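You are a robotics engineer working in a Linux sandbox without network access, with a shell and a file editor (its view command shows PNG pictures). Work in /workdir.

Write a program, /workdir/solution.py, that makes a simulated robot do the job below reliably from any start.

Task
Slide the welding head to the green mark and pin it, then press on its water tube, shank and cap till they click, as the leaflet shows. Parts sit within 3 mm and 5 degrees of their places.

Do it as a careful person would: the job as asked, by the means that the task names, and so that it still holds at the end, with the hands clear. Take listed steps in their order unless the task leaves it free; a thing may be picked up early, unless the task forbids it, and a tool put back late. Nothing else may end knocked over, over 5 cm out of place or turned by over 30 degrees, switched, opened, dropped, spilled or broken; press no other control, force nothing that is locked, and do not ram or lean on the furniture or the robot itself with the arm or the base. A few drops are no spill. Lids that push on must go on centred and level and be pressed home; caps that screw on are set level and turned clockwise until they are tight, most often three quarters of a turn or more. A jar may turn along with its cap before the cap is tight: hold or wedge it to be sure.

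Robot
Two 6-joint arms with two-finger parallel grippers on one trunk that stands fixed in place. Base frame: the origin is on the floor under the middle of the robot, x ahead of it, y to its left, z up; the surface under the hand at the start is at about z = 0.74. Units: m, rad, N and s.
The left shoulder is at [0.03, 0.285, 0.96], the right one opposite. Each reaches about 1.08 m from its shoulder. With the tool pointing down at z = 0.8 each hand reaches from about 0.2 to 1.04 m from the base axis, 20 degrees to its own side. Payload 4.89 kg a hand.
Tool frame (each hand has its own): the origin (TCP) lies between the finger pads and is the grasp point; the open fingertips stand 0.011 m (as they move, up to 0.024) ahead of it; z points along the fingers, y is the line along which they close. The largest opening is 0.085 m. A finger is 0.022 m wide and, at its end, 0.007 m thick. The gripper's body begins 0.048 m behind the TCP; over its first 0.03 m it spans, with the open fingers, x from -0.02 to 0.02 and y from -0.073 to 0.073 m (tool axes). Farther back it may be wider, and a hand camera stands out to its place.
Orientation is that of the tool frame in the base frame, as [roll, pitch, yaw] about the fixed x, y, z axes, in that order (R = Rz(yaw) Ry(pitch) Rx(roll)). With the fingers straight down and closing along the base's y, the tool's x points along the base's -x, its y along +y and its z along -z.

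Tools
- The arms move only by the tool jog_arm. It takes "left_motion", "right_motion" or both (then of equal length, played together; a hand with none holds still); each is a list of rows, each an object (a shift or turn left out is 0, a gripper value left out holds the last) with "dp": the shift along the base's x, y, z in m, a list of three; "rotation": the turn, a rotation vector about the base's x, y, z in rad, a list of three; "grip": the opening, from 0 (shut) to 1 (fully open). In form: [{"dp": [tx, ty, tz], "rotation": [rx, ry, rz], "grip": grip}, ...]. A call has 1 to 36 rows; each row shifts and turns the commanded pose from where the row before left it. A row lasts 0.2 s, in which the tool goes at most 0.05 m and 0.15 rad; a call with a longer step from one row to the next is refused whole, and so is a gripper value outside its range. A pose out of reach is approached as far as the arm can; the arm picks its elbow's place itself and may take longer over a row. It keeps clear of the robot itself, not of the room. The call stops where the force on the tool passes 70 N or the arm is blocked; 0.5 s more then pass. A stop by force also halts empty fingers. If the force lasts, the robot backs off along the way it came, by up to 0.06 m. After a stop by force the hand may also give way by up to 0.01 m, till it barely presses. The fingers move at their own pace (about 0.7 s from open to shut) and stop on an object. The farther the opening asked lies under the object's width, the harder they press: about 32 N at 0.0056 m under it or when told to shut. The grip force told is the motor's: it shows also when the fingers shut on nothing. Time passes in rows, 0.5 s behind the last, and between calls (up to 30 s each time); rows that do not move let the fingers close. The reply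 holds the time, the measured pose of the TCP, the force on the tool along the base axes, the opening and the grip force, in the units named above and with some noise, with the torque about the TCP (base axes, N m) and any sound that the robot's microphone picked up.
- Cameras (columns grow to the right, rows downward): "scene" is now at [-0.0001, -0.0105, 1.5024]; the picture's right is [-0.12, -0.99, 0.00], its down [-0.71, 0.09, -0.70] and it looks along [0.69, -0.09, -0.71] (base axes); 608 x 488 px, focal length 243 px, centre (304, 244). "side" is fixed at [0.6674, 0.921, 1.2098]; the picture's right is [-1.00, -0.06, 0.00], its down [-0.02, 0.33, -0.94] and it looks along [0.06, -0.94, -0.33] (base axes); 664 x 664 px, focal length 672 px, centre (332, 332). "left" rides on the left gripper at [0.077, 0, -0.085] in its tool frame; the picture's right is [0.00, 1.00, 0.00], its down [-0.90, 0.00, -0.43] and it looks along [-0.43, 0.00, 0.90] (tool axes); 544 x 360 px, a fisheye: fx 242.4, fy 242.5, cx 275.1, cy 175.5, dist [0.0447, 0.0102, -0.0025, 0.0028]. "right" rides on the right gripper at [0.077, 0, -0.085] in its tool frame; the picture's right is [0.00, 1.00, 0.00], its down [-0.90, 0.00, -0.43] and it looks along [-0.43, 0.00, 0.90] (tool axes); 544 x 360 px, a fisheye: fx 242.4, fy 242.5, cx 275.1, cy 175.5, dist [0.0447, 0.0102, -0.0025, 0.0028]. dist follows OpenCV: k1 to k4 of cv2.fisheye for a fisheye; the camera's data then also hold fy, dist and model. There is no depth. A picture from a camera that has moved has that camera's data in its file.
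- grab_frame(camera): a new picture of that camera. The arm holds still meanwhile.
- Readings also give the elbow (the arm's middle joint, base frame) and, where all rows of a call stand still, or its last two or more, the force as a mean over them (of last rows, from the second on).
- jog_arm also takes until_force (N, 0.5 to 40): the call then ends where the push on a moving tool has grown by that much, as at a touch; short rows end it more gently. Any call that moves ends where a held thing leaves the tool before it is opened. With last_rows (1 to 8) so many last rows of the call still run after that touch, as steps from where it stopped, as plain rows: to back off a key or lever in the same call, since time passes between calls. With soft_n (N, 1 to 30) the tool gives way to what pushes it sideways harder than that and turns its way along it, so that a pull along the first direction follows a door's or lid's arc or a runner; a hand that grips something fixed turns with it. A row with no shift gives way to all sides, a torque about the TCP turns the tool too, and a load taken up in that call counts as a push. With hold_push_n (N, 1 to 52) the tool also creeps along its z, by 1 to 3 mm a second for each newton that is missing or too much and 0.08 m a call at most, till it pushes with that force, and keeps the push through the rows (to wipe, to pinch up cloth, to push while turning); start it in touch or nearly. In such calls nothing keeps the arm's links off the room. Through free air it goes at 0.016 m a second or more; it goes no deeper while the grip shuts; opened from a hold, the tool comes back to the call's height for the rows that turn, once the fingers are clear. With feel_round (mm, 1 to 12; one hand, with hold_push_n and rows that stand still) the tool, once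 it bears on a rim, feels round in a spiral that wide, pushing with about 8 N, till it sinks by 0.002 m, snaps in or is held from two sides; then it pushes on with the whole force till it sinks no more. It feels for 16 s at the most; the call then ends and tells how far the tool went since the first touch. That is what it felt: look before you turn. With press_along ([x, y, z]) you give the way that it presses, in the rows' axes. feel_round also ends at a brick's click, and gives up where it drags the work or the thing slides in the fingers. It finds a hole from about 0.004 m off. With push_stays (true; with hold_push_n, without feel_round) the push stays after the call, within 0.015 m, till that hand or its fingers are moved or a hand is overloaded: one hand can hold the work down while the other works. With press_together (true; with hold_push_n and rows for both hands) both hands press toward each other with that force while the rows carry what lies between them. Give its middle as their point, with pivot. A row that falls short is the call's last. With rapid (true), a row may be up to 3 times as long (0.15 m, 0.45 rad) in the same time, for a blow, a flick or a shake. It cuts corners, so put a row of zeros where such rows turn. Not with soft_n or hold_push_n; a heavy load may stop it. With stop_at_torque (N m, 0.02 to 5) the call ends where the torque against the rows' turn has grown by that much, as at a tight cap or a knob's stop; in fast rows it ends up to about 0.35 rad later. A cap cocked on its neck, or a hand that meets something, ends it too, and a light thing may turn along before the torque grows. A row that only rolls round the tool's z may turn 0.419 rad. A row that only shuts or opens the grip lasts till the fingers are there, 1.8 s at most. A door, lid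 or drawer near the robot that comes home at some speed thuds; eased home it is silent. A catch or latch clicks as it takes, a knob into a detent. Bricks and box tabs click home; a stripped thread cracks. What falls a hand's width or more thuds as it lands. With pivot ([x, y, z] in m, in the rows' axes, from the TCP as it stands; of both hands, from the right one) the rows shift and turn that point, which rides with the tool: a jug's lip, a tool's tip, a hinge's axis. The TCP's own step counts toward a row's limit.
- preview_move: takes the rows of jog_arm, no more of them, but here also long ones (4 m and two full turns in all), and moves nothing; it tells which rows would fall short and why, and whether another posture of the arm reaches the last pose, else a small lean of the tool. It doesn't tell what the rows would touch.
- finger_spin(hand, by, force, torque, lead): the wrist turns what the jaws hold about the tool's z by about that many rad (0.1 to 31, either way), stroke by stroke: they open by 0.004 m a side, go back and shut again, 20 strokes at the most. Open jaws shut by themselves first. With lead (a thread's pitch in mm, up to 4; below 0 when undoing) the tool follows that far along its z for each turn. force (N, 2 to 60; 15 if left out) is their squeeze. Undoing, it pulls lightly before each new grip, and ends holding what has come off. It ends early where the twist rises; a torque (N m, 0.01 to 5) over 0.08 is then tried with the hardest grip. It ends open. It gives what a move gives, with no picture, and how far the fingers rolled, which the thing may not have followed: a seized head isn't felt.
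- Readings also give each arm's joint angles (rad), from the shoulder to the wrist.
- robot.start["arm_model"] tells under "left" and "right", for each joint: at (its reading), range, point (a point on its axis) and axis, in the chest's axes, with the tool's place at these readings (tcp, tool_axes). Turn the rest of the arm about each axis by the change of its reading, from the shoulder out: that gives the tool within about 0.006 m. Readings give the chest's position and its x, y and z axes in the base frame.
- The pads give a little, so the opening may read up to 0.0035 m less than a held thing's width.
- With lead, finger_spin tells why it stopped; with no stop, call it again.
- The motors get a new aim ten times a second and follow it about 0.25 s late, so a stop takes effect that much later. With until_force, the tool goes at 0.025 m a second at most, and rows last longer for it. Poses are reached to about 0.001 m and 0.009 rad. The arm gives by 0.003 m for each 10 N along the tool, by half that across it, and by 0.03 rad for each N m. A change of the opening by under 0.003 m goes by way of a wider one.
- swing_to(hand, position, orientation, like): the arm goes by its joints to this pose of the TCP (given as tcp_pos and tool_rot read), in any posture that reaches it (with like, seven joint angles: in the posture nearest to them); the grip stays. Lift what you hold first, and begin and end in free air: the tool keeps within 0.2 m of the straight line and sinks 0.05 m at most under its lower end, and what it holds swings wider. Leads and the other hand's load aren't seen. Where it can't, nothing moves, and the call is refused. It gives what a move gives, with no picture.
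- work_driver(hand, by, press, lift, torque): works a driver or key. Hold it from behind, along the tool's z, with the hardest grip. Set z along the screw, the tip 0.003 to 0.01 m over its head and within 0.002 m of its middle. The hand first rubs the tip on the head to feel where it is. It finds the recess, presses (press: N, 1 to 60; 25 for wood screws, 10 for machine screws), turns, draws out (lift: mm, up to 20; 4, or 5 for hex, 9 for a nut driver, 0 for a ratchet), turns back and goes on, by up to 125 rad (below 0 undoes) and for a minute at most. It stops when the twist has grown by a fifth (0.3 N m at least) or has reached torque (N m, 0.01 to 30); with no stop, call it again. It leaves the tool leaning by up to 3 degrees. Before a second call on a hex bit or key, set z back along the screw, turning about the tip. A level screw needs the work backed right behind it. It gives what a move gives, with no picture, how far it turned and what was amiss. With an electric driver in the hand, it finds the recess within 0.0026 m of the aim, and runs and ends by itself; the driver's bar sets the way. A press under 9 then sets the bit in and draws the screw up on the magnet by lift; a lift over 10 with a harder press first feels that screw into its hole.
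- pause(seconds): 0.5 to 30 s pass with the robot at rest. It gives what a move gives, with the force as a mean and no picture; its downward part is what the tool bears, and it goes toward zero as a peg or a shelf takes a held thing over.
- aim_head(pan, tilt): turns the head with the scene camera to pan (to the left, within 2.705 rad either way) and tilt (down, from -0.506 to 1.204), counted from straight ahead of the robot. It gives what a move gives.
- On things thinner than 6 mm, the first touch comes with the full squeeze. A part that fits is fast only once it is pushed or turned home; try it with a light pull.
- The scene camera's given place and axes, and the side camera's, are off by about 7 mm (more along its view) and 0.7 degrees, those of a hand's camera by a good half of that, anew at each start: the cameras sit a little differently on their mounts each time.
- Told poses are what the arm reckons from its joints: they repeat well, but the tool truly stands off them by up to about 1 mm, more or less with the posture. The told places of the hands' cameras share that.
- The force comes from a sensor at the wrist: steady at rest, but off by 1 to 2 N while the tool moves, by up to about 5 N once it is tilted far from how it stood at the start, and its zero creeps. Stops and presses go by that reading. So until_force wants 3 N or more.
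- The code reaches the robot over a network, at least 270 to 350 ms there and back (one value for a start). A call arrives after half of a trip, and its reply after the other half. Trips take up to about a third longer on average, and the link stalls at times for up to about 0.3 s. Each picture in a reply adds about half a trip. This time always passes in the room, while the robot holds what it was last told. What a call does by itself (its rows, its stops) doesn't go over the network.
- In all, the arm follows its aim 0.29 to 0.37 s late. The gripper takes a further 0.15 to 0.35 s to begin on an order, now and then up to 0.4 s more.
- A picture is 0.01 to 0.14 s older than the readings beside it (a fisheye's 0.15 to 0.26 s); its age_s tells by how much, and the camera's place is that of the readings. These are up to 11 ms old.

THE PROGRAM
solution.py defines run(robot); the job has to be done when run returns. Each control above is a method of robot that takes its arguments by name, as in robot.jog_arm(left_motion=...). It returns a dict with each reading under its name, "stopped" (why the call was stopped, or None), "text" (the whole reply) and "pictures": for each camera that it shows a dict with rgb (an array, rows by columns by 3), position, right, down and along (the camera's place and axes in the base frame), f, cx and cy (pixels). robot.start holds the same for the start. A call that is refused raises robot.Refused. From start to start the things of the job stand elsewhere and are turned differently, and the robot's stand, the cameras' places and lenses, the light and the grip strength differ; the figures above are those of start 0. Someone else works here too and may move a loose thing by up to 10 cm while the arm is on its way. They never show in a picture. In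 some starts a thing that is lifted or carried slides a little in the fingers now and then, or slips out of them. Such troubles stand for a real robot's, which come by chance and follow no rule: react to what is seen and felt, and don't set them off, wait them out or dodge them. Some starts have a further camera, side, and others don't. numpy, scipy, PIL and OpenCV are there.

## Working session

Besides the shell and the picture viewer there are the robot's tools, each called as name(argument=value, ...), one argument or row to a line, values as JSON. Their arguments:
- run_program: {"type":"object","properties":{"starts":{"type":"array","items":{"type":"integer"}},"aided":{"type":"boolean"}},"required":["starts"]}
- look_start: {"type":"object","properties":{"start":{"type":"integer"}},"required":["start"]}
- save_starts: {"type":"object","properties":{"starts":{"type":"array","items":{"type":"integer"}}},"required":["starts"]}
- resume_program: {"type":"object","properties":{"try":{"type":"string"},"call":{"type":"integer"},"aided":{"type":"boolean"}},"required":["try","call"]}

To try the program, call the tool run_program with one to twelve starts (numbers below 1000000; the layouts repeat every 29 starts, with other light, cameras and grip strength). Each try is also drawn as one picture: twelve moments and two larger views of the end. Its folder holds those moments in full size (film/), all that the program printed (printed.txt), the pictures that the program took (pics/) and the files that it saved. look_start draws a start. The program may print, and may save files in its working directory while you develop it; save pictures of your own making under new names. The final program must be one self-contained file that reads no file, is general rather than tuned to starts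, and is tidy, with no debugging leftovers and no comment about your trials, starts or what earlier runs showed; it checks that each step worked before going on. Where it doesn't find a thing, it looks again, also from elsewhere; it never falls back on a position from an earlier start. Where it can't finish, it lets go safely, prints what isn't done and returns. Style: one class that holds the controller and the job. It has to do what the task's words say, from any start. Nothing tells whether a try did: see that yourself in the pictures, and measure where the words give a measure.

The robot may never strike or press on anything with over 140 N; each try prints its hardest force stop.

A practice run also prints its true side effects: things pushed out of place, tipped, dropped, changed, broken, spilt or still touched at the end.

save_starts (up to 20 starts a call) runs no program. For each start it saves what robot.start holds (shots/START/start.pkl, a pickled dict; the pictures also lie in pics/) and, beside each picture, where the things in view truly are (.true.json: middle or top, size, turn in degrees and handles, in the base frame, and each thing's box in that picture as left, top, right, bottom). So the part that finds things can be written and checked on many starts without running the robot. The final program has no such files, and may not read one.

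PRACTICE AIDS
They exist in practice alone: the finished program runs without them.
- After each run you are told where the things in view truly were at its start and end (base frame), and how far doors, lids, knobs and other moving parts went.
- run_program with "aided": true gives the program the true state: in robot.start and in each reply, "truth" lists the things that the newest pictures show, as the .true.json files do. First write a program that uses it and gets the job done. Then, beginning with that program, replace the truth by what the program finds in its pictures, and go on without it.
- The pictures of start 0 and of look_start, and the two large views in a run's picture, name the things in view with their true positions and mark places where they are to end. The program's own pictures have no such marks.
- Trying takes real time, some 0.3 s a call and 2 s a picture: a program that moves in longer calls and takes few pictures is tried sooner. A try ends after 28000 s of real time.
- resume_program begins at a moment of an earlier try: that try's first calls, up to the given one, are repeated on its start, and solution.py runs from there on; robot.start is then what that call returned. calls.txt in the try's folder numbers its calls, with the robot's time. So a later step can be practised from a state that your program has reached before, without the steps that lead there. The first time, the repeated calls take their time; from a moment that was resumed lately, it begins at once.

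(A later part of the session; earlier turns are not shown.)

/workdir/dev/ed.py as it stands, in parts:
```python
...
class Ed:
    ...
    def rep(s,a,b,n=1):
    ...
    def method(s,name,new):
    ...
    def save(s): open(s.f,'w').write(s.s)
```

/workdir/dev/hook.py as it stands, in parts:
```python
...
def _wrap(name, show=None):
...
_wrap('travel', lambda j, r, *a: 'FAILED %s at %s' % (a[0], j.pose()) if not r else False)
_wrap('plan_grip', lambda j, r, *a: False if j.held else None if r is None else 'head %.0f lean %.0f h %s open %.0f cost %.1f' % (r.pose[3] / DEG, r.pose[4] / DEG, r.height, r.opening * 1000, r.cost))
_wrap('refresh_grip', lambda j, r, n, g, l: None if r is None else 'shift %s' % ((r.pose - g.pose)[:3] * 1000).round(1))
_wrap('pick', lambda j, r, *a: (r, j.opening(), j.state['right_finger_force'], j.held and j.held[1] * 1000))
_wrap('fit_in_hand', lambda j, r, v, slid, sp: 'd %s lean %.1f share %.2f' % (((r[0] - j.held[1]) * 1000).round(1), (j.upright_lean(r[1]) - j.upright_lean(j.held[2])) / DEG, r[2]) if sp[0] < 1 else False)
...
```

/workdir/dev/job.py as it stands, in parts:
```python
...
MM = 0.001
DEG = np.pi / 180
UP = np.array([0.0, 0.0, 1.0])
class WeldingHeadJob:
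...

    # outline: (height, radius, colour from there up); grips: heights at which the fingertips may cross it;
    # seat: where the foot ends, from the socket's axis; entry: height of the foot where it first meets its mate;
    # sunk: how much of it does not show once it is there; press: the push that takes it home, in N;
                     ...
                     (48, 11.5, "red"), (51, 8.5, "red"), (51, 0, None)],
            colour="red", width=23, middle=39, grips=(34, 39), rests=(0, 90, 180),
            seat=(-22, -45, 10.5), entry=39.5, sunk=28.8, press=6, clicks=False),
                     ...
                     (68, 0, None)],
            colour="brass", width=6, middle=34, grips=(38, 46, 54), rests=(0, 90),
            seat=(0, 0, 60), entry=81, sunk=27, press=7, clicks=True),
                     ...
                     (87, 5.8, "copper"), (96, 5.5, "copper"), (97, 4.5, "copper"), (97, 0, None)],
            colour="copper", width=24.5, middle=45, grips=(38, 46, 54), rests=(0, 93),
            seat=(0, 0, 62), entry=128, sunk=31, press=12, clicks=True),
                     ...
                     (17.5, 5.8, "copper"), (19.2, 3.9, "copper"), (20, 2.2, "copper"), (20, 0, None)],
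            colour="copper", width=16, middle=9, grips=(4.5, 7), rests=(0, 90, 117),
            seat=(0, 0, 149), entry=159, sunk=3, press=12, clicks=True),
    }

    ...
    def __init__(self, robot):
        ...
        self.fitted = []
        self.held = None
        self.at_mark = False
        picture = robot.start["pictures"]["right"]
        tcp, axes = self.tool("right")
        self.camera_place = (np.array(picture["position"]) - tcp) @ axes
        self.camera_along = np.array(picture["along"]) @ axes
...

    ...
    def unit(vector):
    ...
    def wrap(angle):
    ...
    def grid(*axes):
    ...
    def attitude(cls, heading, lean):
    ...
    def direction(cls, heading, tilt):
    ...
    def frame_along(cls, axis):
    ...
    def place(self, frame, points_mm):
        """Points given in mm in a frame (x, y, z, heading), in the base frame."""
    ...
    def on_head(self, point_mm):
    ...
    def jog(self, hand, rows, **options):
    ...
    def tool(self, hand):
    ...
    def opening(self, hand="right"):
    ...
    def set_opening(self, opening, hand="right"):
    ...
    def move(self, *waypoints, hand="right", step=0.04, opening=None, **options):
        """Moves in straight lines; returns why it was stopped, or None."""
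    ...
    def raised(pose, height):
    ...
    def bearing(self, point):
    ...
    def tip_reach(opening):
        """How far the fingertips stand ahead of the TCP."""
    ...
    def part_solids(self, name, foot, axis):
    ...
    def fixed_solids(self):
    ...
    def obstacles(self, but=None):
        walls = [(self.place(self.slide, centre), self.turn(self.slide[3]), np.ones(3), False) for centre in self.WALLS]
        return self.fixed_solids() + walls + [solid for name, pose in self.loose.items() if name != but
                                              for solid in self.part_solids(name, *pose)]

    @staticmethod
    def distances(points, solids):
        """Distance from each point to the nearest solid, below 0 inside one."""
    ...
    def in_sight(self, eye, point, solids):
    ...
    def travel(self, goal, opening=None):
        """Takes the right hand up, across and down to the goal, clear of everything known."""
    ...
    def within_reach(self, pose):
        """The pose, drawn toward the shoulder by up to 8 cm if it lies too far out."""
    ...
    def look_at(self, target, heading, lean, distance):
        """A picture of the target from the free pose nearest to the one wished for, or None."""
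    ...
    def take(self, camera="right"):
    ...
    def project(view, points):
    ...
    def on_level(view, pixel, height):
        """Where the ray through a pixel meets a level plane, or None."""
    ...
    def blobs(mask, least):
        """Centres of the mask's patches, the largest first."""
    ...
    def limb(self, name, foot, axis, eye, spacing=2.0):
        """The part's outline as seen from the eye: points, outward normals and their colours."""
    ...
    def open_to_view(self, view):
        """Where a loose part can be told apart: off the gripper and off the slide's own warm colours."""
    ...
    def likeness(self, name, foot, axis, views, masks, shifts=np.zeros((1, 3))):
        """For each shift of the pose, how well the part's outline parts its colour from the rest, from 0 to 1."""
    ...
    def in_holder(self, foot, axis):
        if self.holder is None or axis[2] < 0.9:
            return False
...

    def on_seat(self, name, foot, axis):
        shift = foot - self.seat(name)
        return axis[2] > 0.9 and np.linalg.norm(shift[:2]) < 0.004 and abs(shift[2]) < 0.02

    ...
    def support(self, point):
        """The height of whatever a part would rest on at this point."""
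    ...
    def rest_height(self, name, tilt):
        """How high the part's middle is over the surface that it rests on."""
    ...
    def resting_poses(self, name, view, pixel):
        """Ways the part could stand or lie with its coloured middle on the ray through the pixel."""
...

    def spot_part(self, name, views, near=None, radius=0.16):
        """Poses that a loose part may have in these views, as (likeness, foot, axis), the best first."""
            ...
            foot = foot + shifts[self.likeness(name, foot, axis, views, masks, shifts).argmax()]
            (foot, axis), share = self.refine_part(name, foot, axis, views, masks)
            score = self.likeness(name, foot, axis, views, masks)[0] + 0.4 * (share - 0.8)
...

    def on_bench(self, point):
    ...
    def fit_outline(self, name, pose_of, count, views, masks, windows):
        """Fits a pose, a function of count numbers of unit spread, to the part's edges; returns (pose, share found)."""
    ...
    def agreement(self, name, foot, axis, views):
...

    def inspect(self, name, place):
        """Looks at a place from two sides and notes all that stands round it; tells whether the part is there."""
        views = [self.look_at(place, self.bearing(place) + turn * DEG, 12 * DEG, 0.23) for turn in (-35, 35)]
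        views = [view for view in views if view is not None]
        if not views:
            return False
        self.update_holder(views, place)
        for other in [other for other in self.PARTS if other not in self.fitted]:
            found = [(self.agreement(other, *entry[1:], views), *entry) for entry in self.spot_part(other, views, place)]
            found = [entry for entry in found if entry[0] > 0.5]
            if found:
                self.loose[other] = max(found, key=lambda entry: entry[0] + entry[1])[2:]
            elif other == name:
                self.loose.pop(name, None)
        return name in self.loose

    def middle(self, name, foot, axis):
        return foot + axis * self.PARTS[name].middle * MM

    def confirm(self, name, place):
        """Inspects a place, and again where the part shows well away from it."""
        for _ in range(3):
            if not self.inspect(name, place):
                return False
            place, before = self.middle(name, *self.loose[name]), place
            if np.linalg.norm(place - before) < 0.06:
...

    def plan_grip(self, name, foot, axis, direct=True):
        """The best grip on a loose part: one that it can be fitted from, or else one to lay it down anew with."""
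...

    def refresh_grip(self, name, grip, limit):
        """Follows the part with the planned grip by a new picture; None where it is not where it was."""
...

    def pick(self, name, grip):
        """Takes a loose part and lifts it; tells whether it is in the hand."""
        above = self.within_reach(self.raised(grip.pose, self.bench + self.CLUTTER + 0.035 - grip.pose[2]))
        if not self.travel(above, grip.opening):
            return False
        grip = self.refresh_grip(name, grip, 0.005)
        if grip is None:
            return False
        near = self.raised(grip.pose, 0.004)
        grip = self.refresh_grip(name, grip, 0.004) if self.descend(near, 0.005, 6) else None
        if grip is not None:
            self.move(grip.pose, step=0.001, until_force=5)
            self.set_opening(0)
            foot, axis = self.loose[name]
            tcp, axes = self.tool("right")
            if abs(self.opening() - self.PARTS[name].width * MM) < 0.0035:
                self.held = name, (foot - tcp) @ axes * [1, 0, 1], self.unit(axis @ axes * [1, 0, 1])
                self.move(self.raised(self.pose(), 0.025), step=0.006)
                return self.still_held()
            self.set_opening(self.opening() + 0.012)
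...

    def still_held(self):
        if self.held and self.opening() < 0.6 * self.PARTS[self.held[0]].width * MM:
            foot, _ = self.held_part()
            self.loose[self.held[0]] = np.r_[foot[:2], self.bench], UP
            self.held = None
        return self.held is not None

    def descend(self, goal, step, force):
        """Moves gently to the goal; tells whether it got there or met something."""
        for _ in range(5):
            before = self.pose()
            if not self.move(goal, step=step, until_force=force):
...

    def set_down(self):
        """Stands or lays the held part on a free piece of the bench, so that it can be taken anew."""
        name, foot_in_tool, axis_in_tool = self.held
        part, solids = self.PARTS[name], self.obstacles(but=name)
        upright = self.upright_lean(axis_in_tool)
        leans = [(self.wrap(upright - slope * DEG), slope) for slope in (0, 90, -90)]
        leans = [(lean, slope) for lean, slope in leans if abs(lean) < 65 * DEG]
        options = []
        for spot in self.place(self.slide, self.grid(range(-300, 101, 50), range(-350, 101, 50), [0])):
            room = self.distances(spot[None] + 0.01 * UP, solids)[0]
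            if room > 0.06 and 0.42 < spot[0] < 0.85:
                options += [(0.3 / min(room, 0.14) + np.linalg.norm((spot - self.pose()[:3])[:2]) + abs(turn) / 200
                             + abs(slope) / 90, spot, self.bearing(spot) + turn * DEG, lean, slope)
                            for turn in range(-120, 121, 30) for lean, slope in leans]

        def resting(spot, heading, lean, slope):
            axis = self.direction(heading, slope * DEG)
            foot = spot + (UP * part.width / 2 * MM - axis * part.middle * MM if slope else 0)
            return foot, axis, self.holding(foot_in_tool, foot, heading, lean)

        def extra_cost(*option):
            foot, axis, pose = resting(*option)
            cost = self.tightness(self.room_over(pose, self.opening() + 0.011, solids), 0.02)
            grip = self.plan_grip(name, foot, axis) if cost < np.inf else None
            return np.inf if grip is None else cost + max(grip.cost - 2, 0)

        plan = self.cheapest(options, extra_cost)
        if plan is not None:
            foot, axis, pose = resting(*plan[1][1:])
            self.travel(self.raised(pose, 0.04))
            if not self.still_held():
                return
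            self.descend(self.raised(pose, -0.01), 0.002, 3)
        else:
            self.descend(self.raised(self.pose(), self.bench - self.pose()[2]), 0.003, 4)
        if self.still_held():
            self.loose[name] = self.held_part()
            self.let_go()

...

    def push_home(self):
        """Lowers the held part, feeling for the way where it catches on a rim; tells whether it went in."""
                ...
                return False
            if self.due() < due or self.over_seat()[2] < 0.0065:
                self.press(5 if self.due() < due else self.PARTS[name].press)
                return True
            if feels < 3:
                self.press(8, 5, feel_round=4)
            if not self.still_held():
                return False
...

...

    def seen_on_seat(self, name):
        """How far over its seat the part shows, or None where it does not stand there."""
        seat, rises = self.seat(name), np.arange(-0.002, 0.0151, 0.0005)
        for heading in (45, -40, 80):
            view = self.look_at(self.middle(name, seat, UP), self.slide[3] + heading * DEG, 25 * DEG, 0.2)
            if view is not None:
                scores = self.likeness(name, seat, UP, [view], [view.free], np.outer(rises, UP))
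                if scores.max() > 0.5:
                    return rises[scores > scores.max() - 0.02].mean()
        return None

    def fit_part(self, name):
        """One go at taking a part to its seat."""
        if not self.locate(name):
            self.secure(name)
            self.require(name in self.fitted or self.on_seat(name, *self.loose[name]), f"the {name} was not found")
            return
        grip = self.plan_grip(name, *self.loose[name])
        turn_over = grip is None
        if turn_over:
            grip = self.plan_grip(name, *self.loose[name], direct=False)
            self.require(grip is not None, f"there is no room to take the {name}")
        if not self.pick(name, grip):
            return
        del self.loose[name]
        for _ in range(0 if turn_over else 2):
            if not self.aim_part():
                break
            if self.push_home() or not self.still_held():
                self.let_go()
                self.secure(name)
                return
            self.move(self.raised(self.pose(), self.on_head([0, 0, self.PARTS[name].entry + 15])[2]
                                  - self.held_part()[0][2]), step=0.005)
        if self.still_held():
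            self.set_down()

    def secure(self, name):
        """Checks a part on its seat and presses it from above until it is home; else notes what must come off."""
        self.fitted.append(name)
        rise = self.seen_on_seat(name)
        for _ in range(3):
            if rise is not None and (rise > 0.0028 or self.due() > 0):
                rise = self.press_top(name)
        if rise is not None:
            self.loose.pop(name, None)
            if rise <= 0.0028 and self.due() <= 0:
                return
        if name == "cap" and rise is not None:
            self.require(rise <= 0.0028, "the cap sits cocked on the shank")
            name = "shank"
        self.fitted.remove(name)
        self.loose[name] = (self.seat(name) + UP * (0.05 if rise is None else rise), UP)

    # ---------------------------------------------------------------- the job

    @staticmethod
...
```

```bash
cd /workdir/dev; cp job.py job_v2.py; cat > p4.py <<'E'
from ed import Ed
e=Ed()
e.rep('''    # outline: (height, radius, colour from there up); grips: heights at which the fingertips may cross it;
''','''    # outline: (height, radius, colour from there up); grips: heights at which the fingertips cross it for fitting;
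    # lifts: heights at which it may be taken only to be laid down elsewhere;
''')
e.rep("grips=(34, 39), rests","grips=(34, 39), lifts=(39,), rests")
e.rep("middle=34, grips=(38, 46, 54), rests","middle=34, grips=(38, 46, 54), lifts=(34, 20, 48, 6, 62), rests")
e.rep("middle=45, grips=(38, 46, 54), rests","middle=45, grips=(38, 46, 54), lifts=(45, 60), rests")
e.rep("grips=(4.5, 7), rests","grips=(4.5, 7), lifts=(7,), rests")
e.rep('''        self.held = None
        self.at_mark = False
''','''        self.held = None
        self.tube_points = UP
        self.failed_grips = []
        self.at_mark = False
''')
e.rep("if self.holder is None or axis[2] < 0.9:","if self.holder is None or abs(axis[2]) < 0.6:")
e.rep("return axis[2] > 0.9 and np.linalg.norm(shift[:2]) < 0.004 and abs(shift[2]) < 0.02","return axis[2] > 0.7 and np.linalg.norm(shift[:2]) < 0.012 and abs(shift[2]) < 0.02")
e.method('spot_part','''
    def masks_for(self, name, views):
        """Where in each view a loose part is to be looked for."""
        masks = [self.open_to_view(view) for view in views]
        if name == "cap" and "shank" in self.loose:
            for view, mask in zip(views, masks):
                points, normals, _ = self.limb("shank", *self.loose["shank"], view.eye)
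                hull = cv2.convexHull(np.round(self.project(view, points + 1.5 * MM * normals)).astype(np.int32))
                cv2.fillConvexPoly(mask, hull, 0)
        return masks

    def patches(self, name, view, mask, near):
        """Centres of the patches that have the part's colour and about its size."""
        part, solids, pixels = self.PARTS[name], self.fixed_solids(), []
        size = np.sqrt(part.width * min(part.outline[-1][0], 30)) * MM
        for pixel in self.blobs(view.maps[part.colour] * mask > 0.4, 6)[:25]:
            point = self.on_level(view, pixel, self.bench + 0.03)
            if point is None or not self.on_bench(point) or np.linalg.norm(point - view.eye) > 0.7:
                continue
            if near is not None and np.linalg.norm((point - near)[:2]) > 0.16:
                continue
            span = int(1.5 * size * view.focal[0] / np.linalg.norm(point - view.eye)) + 1
            column, row = np.round(pixel).astype(int)
            patch = view.maps[part.colour][max(row - span, 0):row + span + 1, max(column - span, 0):column + span + 1]
            if patch.sum() > 0.06 * span ** 2 and self.in_sight(view.eye, self.on_level(view, pixel, point[2] + 0.02), solids):
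                pixels.append(pixel)
        return pixels

    def judged(self, name, foot, axis, views, masks, give):
        """A guessed pose refined and scored: (score, foot, axis)."""
        (foot, axis), share = self.refine_part(name, foot, axis, views, masks, give)
        score = self.likeness(name, foot, axis, views, masks)[0] + 0.4 * (share - 0.8) + 0.05 * (axis[2] > 0.98)
        return score, foot, axis

    def spot_part(self, name, views, near=None):
        """Poses in which a loose part may stand or lie in these views, as (score, foot, axis), the best first."""
        masks = self.masks_for(name, views)
        reach = np.linspace(-1, 1, 7) * np.clip(self.PARTS[name].outline[-1][0] * 0.15, 4, 9) * MM
        shifts, guesses, found = self.grid(reach, reach, [0]), [], []
        for view, mask in zip(views, masks):
            for pixel in self.patches(name, view, mask, near):
                for foot, axis in self.resting_poses(name, view, pixel):
                    scores = self.likeness(name, foot, axis, [view], [mask], shifts)
                    guesses.append((scores.max() + 0.1 * (axis[2] > 0.9), foot + shifts[scores.argmax()], axis))
        for _, foot, axis in sorted(guesses, key=lambda entry: -entry[0])[:10]:
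            foot = foot + shifts[self.likeness(name, foot, axis, views, masks, shifts).argmax()]
            found.append(self.judged(name, foot, axis, views, masks, give=1))
        return sorted((entry for entry in found if entry[0] > 0.42), key=lambda entry: -entry[0])

    def spot_propped(self, name, views, near):
        """Like spot_part, from two views, for a part that leans on something at any height and slope."""
        part, masks, guesses = self.PARTS[name], self.masks_for(name, views), []
        rays = [[self.unit(self.on_level(view, pixel, self.bench) - view.eye)
                 for pixel in self.patches(name, view, mask, near)[:4]] for view, mask in zip(views, masks)]
        local = self.grid([-2.5, 0, 2.5], [-2.5, 0, 2.5], np.linspace(-0.18, 0.18, 7) * part.outline[-1][0]) * MM
        for first, second in product(*rays):
            lengths = np.linalg.lstsq(np.column_stack([first, -second]), views[1].eye - views[0].eye, rcond=None)[0]
            ends = views[0].eye + lengths[0] * first, views[1].eye + lengths[1] * second
            point = np.mean(ends, axis=0)
            if np.linalg.norm(ends[0] - ends[1]) > 0.015 or not -0.005 < point[2] - self.bench < 0.12:
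                continue
            for heading, tilt in self.grid(range(0, 360, 12), range(18, 91 if name == "tube" else 163, 12)) * DEG:
                axis = self.direction(heading, tilt)
                foot, shifts = point - part.middle * MM * axis, local @ self.frame_along(axis).T
                scores = self.likeness(name, foot, axis, views, masks, shifts)
                guesses.append((scores.max(), foot + shifts[scores.argmax()], axis))
        best = sorted(guesses, key=lambda entry: -entry[0])[:8]
        found = [self.judged(name, foot, axis, views, masks, give=4) for _, foot, axis in best]
        return [(score - 0.15, foot, axis) for score, foot, axis in found if score > 0.5]
''')
e.method('refine_part','''
    def refine_part(self, name, foot, axis, views, masks, give):
        """Fits a resting part; give is how uncertain its height and slope are: (pose, share of its edges found)."""
        if abs(axis[2]) > 0.98:
            lean = (2.5 * give if self.in_holder(foot, axis) else 0.1) * DEG
            pivot, rise, turns = 0.0, 0.3 * MM, np.array([[1.0, 0, 0], [0, 1, 0]]) * lean
        else:
            slope = self.unit(np.cross(UP, axis)) * 3 * give * DEG
            pivot, rise, turns = self.PARTS[name].middle * MM, give * MM, np.array([UP * 10 * DEG, slope])

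        def pose_of(values):
            new_axis = Rotation.from_rotvec(values[3:5] @ turns).apply(axis)
            return foot + pivot * (axis - new_axis) + values[:3] * [5 * MM, 5 * MM, rise], new_axis

        return self.fit_outline(name, pose_of, 5, views, masks, (4, 2.5, 1.5))
''')
e.method('inspect','''
    def inspect(self, name, place):
        """Looks at a place from two sides and notes all that stands round it; tells whether the part is there."""
        views = [self.look_at(place, self.bearing(place) + turn * DEG, 12 * DEG, 0.23) for turn in (-35, 35)]
        views = [view for view in views if view is not None]
        if not views:
            return False
        self.update_holder(views, place)
        for other in self.missing():
            found = [(self.agreement(other, *entry[1:], views), *entry) for entry in self.spot_part(other, views, place)]
            if other == name and len(views) == 2 and all(entry[0] + entry[1] < 1.6 for entry in found):
                found += [(self.agreement(name, *entry[1:], views), *entry)
                          for entry in self.spot_propped(name, views, place)]
            found = [entry for entry in found if entry[0] > 0.5]
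            if found:
                pose = max(found, key=lambda entry: entry[0] + entry[1])[2:]
                backward = other == "tube" and pose[1][2] < 0.7 and pose[1][:2] @ self.tube_points[:2] < 0
                self.loose[other] = self.reverse(other, *pose) if backward else pose
            elif other == name:
                self.loose.pop(name, None)
        return name in self.loose

    def reverse(self, name, foot, axis):
        return foot + axis * self.PARTS[name].outline[-1][0] * MM, -axis
''')
e.method('grip_at','''
    def fitting_grip(self, name, foot, axis, heading, lean, height):
        """The grip with the fingertips across the part at this height."""
        width, axes = self.PARTS[name].width * MM, self.attitude(heading, lean)
        crossing, along = foot + axis * height * MM, axis @ axes
        edge = np.clip(0.015 * np.tan(self.upright_lean(along)), -0.008, 0.008)
        if lean < -DEG:
            floor = min(self.support(crossing), foot[2]) + 0.001
            edge = min(edge, (crossing[2] - floor) / np.sin(-lean) - 0.011)
        tcp = crossing - axes @ [edge, 0, self.tip_reach(width)]
        return SimpleNamespace(pose=np.r_[tcp, heading, lean], width=width, span=width, height=height, direct=True)

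    def lifting_grip(self, name, foot, axis, heading, lean, height, aside):
        """The grip on a point of the part's axis, across it, askew or from end to end; None if it is too shallow."""
        part, axes = self.PARTS[name], self.attitude(heading, lean)
        skew = abs(axis @ axes[:, 1])
        width = (part.outline[-1][0] if skew > 0.9 else part.width) * MM
        span = width if skew > 0.9 else (width + 0.022 * skew) / np.sqrt(1 - skew ** 2)
        point = foot + axis * height * MM
        room = point[2] - min(self.support(point), point[2] - part.width / 2 * MM) - 0.001
        depth = min(0.01, (room + aside * np.sin(lean) - 0.011 * abs(np.sin(lean))) / np.cos(lean))
        tcp = point - axes @ [aside, 0, self.tip_reach(width) - depth]
        grip = SimpleNamespace(pose=np.r_[tcp, heading, lean], width=width, span=span, height=height, direct=False)
        return grip if depth > 0.001 else None

    def in_hand(self, name, grip, tcp, axes):
        """How a loose part will lie between the pads of a hand at this place once they have squared it up."""
        foot, axis = self.loose[name]
        along = axis @ axes
        along = self.unit(along * ([0, 1, 0] if abs(along[1]) > 0.9 else [1, 0, 1]))
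        return (foot + axis * grip.height * MM - tcp) @ axes * [1, 0, 1] - along * grip.height * MM, along
''')
e.method('plan_grip','''
    def fitting_grips(self, name, foot, axis):
        """Grips that the part could be fitted from, as (cost, maker, its further arguments)."""
        ahead, tilt = self.bearing(foot), np.arccos(np.clip(axis[2], -1, 1))
        azimuth = np.arctan2(axis[1], axis[0])
        if np.sin(tilt) < 0.1:
            stances = [(turn * DEG, np.pi * (axis[2] < 0)) for turn in range(-140, 141, 10)]
        else:
            stances = [(self.wrap(azimuth - ahead), tilt), (self.wrap(azimuth + np.pi - ahead), -tilt)]
        return [(abs(turn) / 2 + abs(lean - (50 if tilt > 1 else 20)) / 20 + 0.4 * rank,
                 self.fitting_grip, (ahead + turn, lean * DEG - slope, height))
                for (turn, slope), lean in product(stances, range(0, 71, 10)) if abs(lean * DEG - slope) < 65 * DEG
                for rank, height in enumerate(self.PARTS[name].grips)]

    def lifting_grips(self, name, foot, axis):
        """Grips that only serve to lay the part down anew, as (cost, maker, its further arguments)."""
        part, ahead, azimuth = self.PARTS[name], self.bearing(foot), np.arctan2(axis[1], axis[0])
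        length, options = part.outline[-1][0], []
        for turn in (-90, -40, -20, 0, 20, 40, 90, 140, 160, 180, 200, 220):
            heading = ahead + self.wrap(azimuth + turn * DEG - ahead)
            skew = abs(axis @ self.turn(heading)[:, 1])
            if skew > 0.7 and (skew < 0.98 or length > 75):
                continue
            heights = [length / 2] if skew > 0.7 else part.lifts
            leans = (-45, 45) if axis[2] < -0.9 else (-45, -30, -15, 0, 15, 30, 45)
            options += [(3 + abs(heading - ahead) / 2 + 3 * skew + abs(lean) / 30 + 0.4 * rank + abs(aside) / 15,
                         self.lifting_grip, (heading, lean * DEG, height, aside * MM))
                        for lean, aside in product(leans, (-9.5, 0, 9.5)) for rank, height in enumerate(heights)]
        return options

    def plan_grip(self, name, choices):
        """The best of these grips on a loose part, or None."""
        solids, fittings = self.obstacles(but=name), {}

        def extra_cost(maker, arguments, gap):
            grip = maker(name, *self.loose[name], *arguments)
            if grip is None or grip.span + 2 * gap > self.FULL_OPENING:
                return np.inf
            cost = sum(2 for pose in self.failed_grips if (np.abs(pose - grip.pose) < [0.008] * 3 + [0.25] * 2).all())
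            if grip.direct:
                foot, axis = self.in_hand(name, grip, grip.pose[:3], self.attitude(*grip.pose[3:]))
                key = round(self.upright_lean(axis) / DEG / 5), grip.height
                if key not in fittings:
                    fittings[key] = self.plan_fitting(name, foot, self.upright_lean(axis))
                if fittings[key] is None:
                    return np.inf
                cost += fittings[key][0]
            return cost + self.tightness(self.room_over(grip.pose, grip.span + 2 * gap, solids), 0.01)

        plan = self.cheapest([(cost + more, maker, arguments, gap) for cost, maker, arguments in choices
                              for gap, more in ((0.01, 0), (0.006, 0.5), (0.0035, 1.5))], extra_cost)
        if plan is None:
            return None
        _, maker, arguments, gap = plan[1]
        grip = maker(name, *self.loose[name], *arguments)
        grip.opening, grip.cost = grip.span + 2 * gap, plan[0]
        grip.follow = lambda: maker(name, *self.loose[name], *arguments)
        return grip
''')
e.method('refresh_grip','''
    def follow_part(self, name, grip, limit):
        """Moves the planned grip along with the part by a new picture; tells whether the part is still there."""
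        if self.on_seat(name, *self.loose[name]):
            return True
        view = self.take()
        (foot, axis), _ = self.refine_part(name, *self.loose[name], [view], [self.open_to_view(view)], give=0.2)
        shift = self.middle(name, foot, axis) - self.middle(name, *self.loose[name])
        if self.agreement(name, foot, axis, [view]) < 0.35 or np.linalg.norm(shift) > limit:
            return False
        self.loose[name] = foot, axis
        grip.pose = (grip.follow() or grip).pose
        return True
''')
e.method('pick','''
    def pick(self, name, grip):
        """Takes a loose part and lifts it; tells whether it is in the hand."""
        above = self.within_reach(self.raised(grip.pose, max(self.bench + self.CLUTTER + 0.035 - grip.pose[2], 0.07)))
        self.failed_grips.append(grip.pose)
        if not self.travel(above, grip.opening) or not self.follow_part(name, grip, 0.005):
            return False
        if self.descend(self.raised(grip.pose, 0.004), 0.005, 6) and self.follow_part(name, grip, 0.004):
            self.move(grip.pose, step=0.001, until_force=5)
            self.set_opening(0)
            if abs(self.opening() - grip.width) < 0.0035:
                self.failed_grips.pop()
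                self.held = name, *self.in_hand(name, grip, *self.tool("right"))
                self.move(self.raised(self.pose(), 0.025), step=0.006)
                return self.still_held()
            self.set_opening(max(self.opening() + 0.008, grip.opening))
        self.move(above, step=0.015)
        return False
''')
e.method('still_held','''
    def still_held(self):
        """Tells whether a part is in the hand, and notes where to look for one that has slipped out."""
        if self.held and self.opening() < 0.6 * self.PARTS[self.held[0]].width * MM:
            name, (foot, axis) = self.held[0], self.held_part()
            if name == "tube":
                self.tube_points = axis + 0.3 * self.unit(self.seat(name) - self.loose[name][0])
            self.loose[name] = np.r_[foot[:2], self.bench], UP
            self.held = None
        return self.held is not None
''')
e.rep('''        return self.fixed_solids() + walls + [solid for name, pose in self.loose.items() if name != but
                                              for solid in self.part_solids(name, *pose)]
''','''        others = [name for name in self.loose if name != but and not (self.held and name == self.held[0])]
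        return self.fixed_solids() + walls + [solid for name in others
                                              for solid in self.part_solids(name, *self.loose[name])]
''')
e.method('set_down','''
    def set_down(self):
        """Stands or lays the held part on a free piece of the bench, so that it can be taken anew."""
        name, foot_in_tool, axis_in_tool = self.held
        solids, stances, options = self.obstacles(), [(self.pose()[4], 90)], []
        if abs(axis_in_tool[1]) < 0.9:
            stances = [(self.wrap(self.upright_lean(axis_in_tool) - tilt * DEG), abs(tilt))
                       for tilt in (0, 90, -90) if tilt or name in ("shank", "cap")]
        for spot in self.place(self.slide, self.grid(range(-300, 101, 50), range(-350, 101, 50), [0])):
            room = self.distances(spot[None] + 0.01 * UP, solids)[0]
            if room > 0.06 and 0.45 < spot[0] < 0.85:
                cost = 0.3 / min(room, 0.14) + np.linalg.norm((spot - self.pose()[:3])[:2])
                options += [(cost + abs(turn) / 200 + tilt / 90, spot, self.bearing(spot) + turn * DEG, lean, tilt)
                            for turn in range(-120, 121, 30) for lean, tilt in stances if abs(lean) < 72 * DEG]

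        def lay(spot, heading, lean, tilt):
            axis = self.attitude(heading, lean) @ axis_in_tool
            foot = spot + UP * self.rest_height(name, tilt * DEG) - axis * self.PARTS[name].middle * MM
            self.loose[name] = foot, axis
            return self.holding(foot_in_tool, foot, heading, lean)

        def extra_cost(*option):
            cost = self.tightness(self.room_over(lay(*option), self.opening() + 0.011, solids), 0.02)
            grip = self.plan_grip(name, self.fitting_grips(name, *self.loose[name])) if cost < np.inf else None
            return cost + (6 if grip is None else np.clip(grip.cost - 2, 0, 6))

        plan = self.cheapest(options, extra_cost)
        pose = plan and lay(*plan[1][1:])
        if plan is None or not self.travel(self.raised(pose, 0.03)):
            pose = self.raised(self.pose(), self.bench - self.pose()[2])
        if self.still_held():
            self.descend(self.raised(pose, -0.01), 0.002, 3)
        if self.still_held():
            self.loose[name] = self.held_part()
            if name == "tube":
                self.tube_points = self.loose[name][1]
            self.let_go()
''')
e.rep('''    def push_home(self):''','''    def tap_round(self):
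        """Taps the held tube down at points round where it stands, until it clicks."""
        due, centre = self.due(), self.pose()[:3]
        for angle in np.array([0, 180, 60, 240, 120, 300]) * DEG:
            shift = centre + 0.0021 * self.turn(angle)[:, 0] - self.pose()[:3]
            rows = [{"dp": [0, 0, 0.004]}, {}, {"dp": [*shift[:2], 0]}, {}] + [{"dp": [0, 0, -0.0007]}] * 13
            self.jog("right", rows, until_force=6)
            if self.due() < due or not self.still_held():
                return

    def push_home(self):''')
e.rep('''                self.press(5 if self.due() < due else self.PARTS[name].press)
                return True
''','''                self.press(5 if self.due() < due else self.PARTS[name].press)
                if name == "tube" and self.due() >= due:
                    self.tap_round()
                return name != "tube" or self.due() < due
''')
e.rep('''            if self.due() < due or self.over_seat()[2] < 0.0065:''','''            if self.due() < due or self.over_seat()[2] < (0.017 if name == "tube" else 0.0065):''')
e.method('seen_on_seat','''
    def seen_on_seat(self, name):
        """The pose in which the part shows on its seat, or None."""
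        seat, rises, views = self.seat(name), np.arange(-0.002, 0.0151, 0.0005), []
        for heading in (45, -40, 80):
            view = self.look_at(self.middle(name, seat, UP), self.slide[3] + heading * DEG, 25 * DEG, 0.2)
            if view is not None:
                views.append(view)
                scores = self.likeness(name, seat, UP, [view], [view.free], np.outer(rises, UP))
                if scores.max() > 0.5:
                    return seat + UP * rises[scores > scores.max() - 0.02].mean(), UP
        return self.spot_toppled_tube(views) if name == "tube" and views else None

    def spot_toppled_tube(self, views):
        """The pose of the tube where it leans in the socket, or None."""
        masks = [view.free for view in views]
        poses = [(self.seat("tube") + 0.002 * UP - self.turn(heading)[:, 0] * max(tilt - 17, 0) * 0.38 * MM,
                  self.direction(heading, tilt * DEG))
                 for heading in np.arange(0, 360, 6) * DEG for tilt in range(4, 45, 5)]
        guess = max(poses, key=lambda pose: self.likeness("tube", *pose, views, masks)[0])
        score, foot, axis = self.judged("tube", *guess, views, masks, give=1)
        return (foot, axis) if score > 0.4 and self.on_seat("tube", foot, axis) else None
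''')
e.method('secure','''
    def secure(self, name):
        """Checks a part on its seat and presses it from above until it is home; else notes what must come off."""
        self.loose.pop(name, None)
        self.fitted.append(name)
        pose = self.seen_on_seat(name)
        rise = None if pose is None or pose[1] is not UP else pose[0][2] - self.seat(name)[2]
        for _ in range(1 if name == "tube" else 3):
            if rise is not None and (rise > 0.0028 or self.due() > 0):
                rise = self.press_top(name)
                pose = None if rise is None else (self.seat(name) + rise * UP, UP)
        if rise is not None and rise <= 0.0028 and self.due() <= 0:
            return
        if name == "cap" and rise is not None:
            self.require(rise <= 0.0028, "the cap sits cocked on the shank")
            name, pose = "shank", (self.seat("shank"), UP)
        self.fitted.remove(name)
        self.loose[name] = pose or (self.on_head([0, -60, 0]), UP)
''')
e.method('fit_part','''
    def fit_part(self, name):
        """One go at taking a part to its seat."""
        if not self.locate(name):
            self.secure(name)
            self.require(name in self.fitted or self.on_seat(name, *self.loose[name]), f"the {name} was not found")
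            return
        grip = self.plan_grip(name, self.fitting_grips(name, *self.loose[name])
                              + self.lifting_grips(name, *self.loose[name]))
        self.require(grip is not None, f"there is no room to take the {name}")
        if not self.pick(name, grip):
            if self.on_seat(name, *self.loose[name]):
                self.secure(name)
            return
        for attempt in range(2 if grip.direct else 0):
            if not self.aim_part():
                break
            if self.push_home() or not self.still_held():
                self.let_go()
                self.secure(name)
                return
            self.move(self.raised(self.pose(), self.on_head([0, 0, self.PARTS[name].entry + 15])[2]
                                  - self.held_part()[0][2]), step=0.005)
            if name == "tube" and attempt == 1:
                self.held = name, *self.reverse(*self.held)
        if self.still_held():
            self.set_down()
''')
e.save()
s=open('hook.py').read()
i=s.index("_wrap('plan_grip'");k=s.index("_wrap('pick'")
s=s[:i]+'''_wrap('plan_grip', lambda j, r, *a: False if j.held else None if r is None else '%s head %.0f lean %.0f h %s open %.0f w %.0f cost %.1f' % ('fit' if r.direct else 'LIFT', r.pose[3] / DEG, r.pose[4] / DEG, r.height, r.opening * 1000, r.width * 1000, r.cost))
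_wrap('follow_part', lambda j, r, n, g, l: False if r else 'LOST')
_wrap('spot_propped', lambda j, r, *a: [(round(s, 2), round(np.arccos(x[2]) / DEG)) for s, f, x in r[:3]])
_wrap('tap_round', lambda j, r: j.due())
'''+s[k:]
open('hook.py','w').write(s)
E
python3 p4.py; grep -n "grip_at\|refresh_grip\|firm" job.py
cat > t11.py <<'E'
from off import *
for run,ns in (('020_start9',(29,30,31)),('020_start10',(33,34,35))):
    vs=[];j=None
    for n in ns:
        j,v=snap(run,n,j);vs.append(v)
    t0=time.time();r=j.spot_toppled_tube(vs);print(r and (r[0]+r[1]*0.034,np.arccos(r[1][2])/DEG),j.truth['brass water tube'],time.time()-t0)
    j.fitted=['pin'];j.loose['tube']=r;j.failed_grips=[]
    for az in range(0,360,45):
        p=(j.seat('tube')+0.002*UP-j.turn(az*DEG)[:,0]*0.0084,j.direction(az*DEG,39*DEG));j.loose['tube']=p
        t0=time.time();g=j.plan_grip('tube',j.fitting_grips('tube',*p)+j.lifting_grips('tube',*p))
        print(az,g and (g.direct,(g.pose[3:]/DEG).round(),g.height,round(g.opening,3),round(g.cost,1)),round(time.time()-t0,1))
    break
j,v=snap('020_start11',59);j.failed_grips=[];p=j.loose.get('shank');print(p,j.truth['copper shank'])
g=j.plan_grip('shank',j.fitting_grips('shank',*p)+j.lifting_grips('shank',*p));print(g)
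E
python3 t11.py
```

```text
1058:    def confirm(self, name, place):
1071:                                   or self.confirm(name, self.middle(name, *self.loose[name]))):
1080:                    if self.confirm(name, point):
(array([ 0.7772, -0.0024,  0.8289]), np.float64(39.665878047782954)) {'name': 'brass water tube', 'centre': [0.778, -0.002, 0.829], 'size': [0.006, 0.006, 0.068], 'yaw': -81.0, 'tilt': 141, 'foot_top_z': [0.8, 0.858]} 1.05450439453125
0 (True, array([ 0., 21.]), 38, 0.026, np.float64(2.9)) 0.4
45 (False, array([-45.,  15.]), 48, np.float64(0.046), np.float64(7.1)) 3.2
90 (True, array([ 90., -19.]), 46, 0.026, np.float64(0.9)) 0.0
135 (True, array([-45.,  59.]), 46, 0.026, np.float64(1.1)) 0.0
180 (True, array([-0., 59.]), 46, 0.026, np.float64(0.7)) 0.0
225 (True, array([45., 59.]), 46, 0.026, np.float64(0.5)) 0.0
270 (True, array([90., 59.]), 46, 0.026, np.float64(1.1)) 0.0
315 (False, array([45., 15.]), 48, np.float64(0.046), np.float64(6.5)) 2.7
None {'name': 'copper shank', 'centre': [1.068, -0.072, 0.755], 'size': [0.027, 0.031, 0.097], 'yaw': 80.0, 'tilt': 88, 'foot_top_z': [0.739, 0.771]}Traceback (most recent call last):
  File "/workdir/dev/t11.py", line 14, in <module>
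    g=j.plan_grip('shank',j.fitting_grips('shank',*p)+j.lifting_grips('shank',*p));print(g)
                          ~~~~~~~~~~~~~~~^^^^^^^^^^^^
TypeError: Value after * must be an iterable, not NoneType
```

```bash
cd /workdir/dev; python3 -m py_compile job.py && wc -l job.py; cat > t11.py <<'E'
from off import *
j,v1=snap('020_start11',58);j,v2=snap('020_start11',59,j);j.failed_grips=[];j.tube_points=UP
c=np.array(j.truth['copper shank']['centre']);print(j.truth['copper shank'])
r=j.spot_part('shank',[v1,v2],c);s,f,a=r[0];print(s,f+a*0.0485-c,a)
t0=time.time();print([(round(s,2),(f+a*0.0485-c).round(4),a.round(2)) for s,f,a in j.spot_propped('shank',[v1,v2],c)[:3]],time.time()-t0)
j.loose['shank']=p=(f,a)
t0=time.time();g=j.plan_grip('shank',j.fitting_grips('shank',*p)+j.lifting_grips('shank',*p));print(g and (g.direct,g.pose[:3],(g.pose[3:]/DEG).round(),g.height,g.opening,g.cost),time.time()-t0)
# a tube and a pin lying against the plate's edge, the holder and the rail
for name,r in (('tube',3),('pin',11.5),('cap',7.9),('shank',13)):
  for label,mid,az in (('plate side',(-67-r-0.5,-50,r),90),('plate end',(0,-128-r-0.5,r),0),('rail side',(-38-r-.5,-85,8+r),90),('trough',(0,-79,22+r),0),('far side',(67+r+.5,-60,r),90)):
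    a=j.direction(j.slide[3]+az*DEG,90*DEG);f=j.place(j.slide,mid)-a*j.PARTS[name].middle*MM
    j.loose={name:(f,a)};j.fitted=list(j.PARTS)[:list(j.PARTS).index(name)];p=(f,a);t0=time.time()
    g=j.plan_grip(name,j.fitting_grips(name,*p)+j.lifting_grips(name,*p))
    print(name,label,g and (g.direct,(g.pose[3:]/DEG).round(),g.height,'w',round(g.width*1000),'open',round(g.opening*1000),round(float(g.cost),1)),round(time.time()-t0,1))
E
python3 t11.py
```

```text
1608 job.py
{'name': 'copper shank', 'centre': [1.068, -0.072, 0.755], 'size': [0.027, 0.031, 0.097], 'yaw': 80.0, 'tilt': 88, 'foot_top_z': [0.739, 0.771]}
0.8553830336563126 [ 0.0002  0.0011 -0.0002] [-0.1514  0.9883  0.0167]
[(np.float64(0.71), array([-0.001 ,  0.0009,  0.0009]), array([-0.13,  0.99, -0.  ])), (np.float64(0.71), array([-0.0002,  0.001 ,  0.0002]), array([-0.15,  0.99,  0.02])), (np.float64(0.48), array([-0.0005, -0.0041,  0.001 ]), array([-0.01, -0.99,  0.14]))] 1.4307217597961426
None 1.194890022277832
tube plate side (False, array([-0.,  0.]), 34.0, 'w', 68, 'open', 80, 13.0) 4.7
tube plate end (False, array([90.,  0.]), 34.0, 'w', 68, 'open', 80, 13.4) 4.0
tube rail side (False, array([50.,  0.]), 20, 'w', 6, 'open', 46, 8.6) 3.6
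tube trough (False, array([90.,  0.]), 34.0, 'w', 68, 'open', 80, 7.7) 2.1
tube far side None 4.4
pin plate side (False, array([-0.,  0.]), 25.5, 'w', 51, 'open', 71, 6.8) 0.9
pin plate end (False, array([90., 30.]), 25.5, 'w', 51, 'open', 63, 14.7) 1.3
pin rail side (False, array([-0.,  0.]), 25.5, 'w', 51, 'open', 63, 9.2) 1.5
pin trough (False, array([90.,  0.]), 25.5, 'w', 51, 'open', 71, 7.3) 0.8
pin far side (False, array([-0.,  0.]), 25.5, 'w', 51, 'open', 71, 7.1) 0.9
cap plate side (False, array([-0.,  0.]), 10.0, 'w', 20, 'open', 40, 7.4) 1.4
cap plate end (False, array([90.,  0.]), 10.0, 'w', 20, 'open', 40, 8.3) 1.4
cap rail side (False, array([-0., 15.]), 10.0, 'w', 20, 'open', 32, 12.5) 2.1
cap trough (False, array([90., 15.]), 10.0, 'w', 20, 'open', 40, 10.0) 1.8
cap far side (False, array([-0.,  0.]), 10.0, 'w', 20, 'open', 40, 8.4) 1.6
shank plate side (False, array([ 50., -15.]), 45, 'w', 24, 'open', 70, 9.4) 3.3
shank plate end None 2.6
shank rail side (False, array([50., 30.]), 45, 'w', 24, 'open', 70, 11.8) 3.4
shank trough None 2.6
shank far side None 2.7
```

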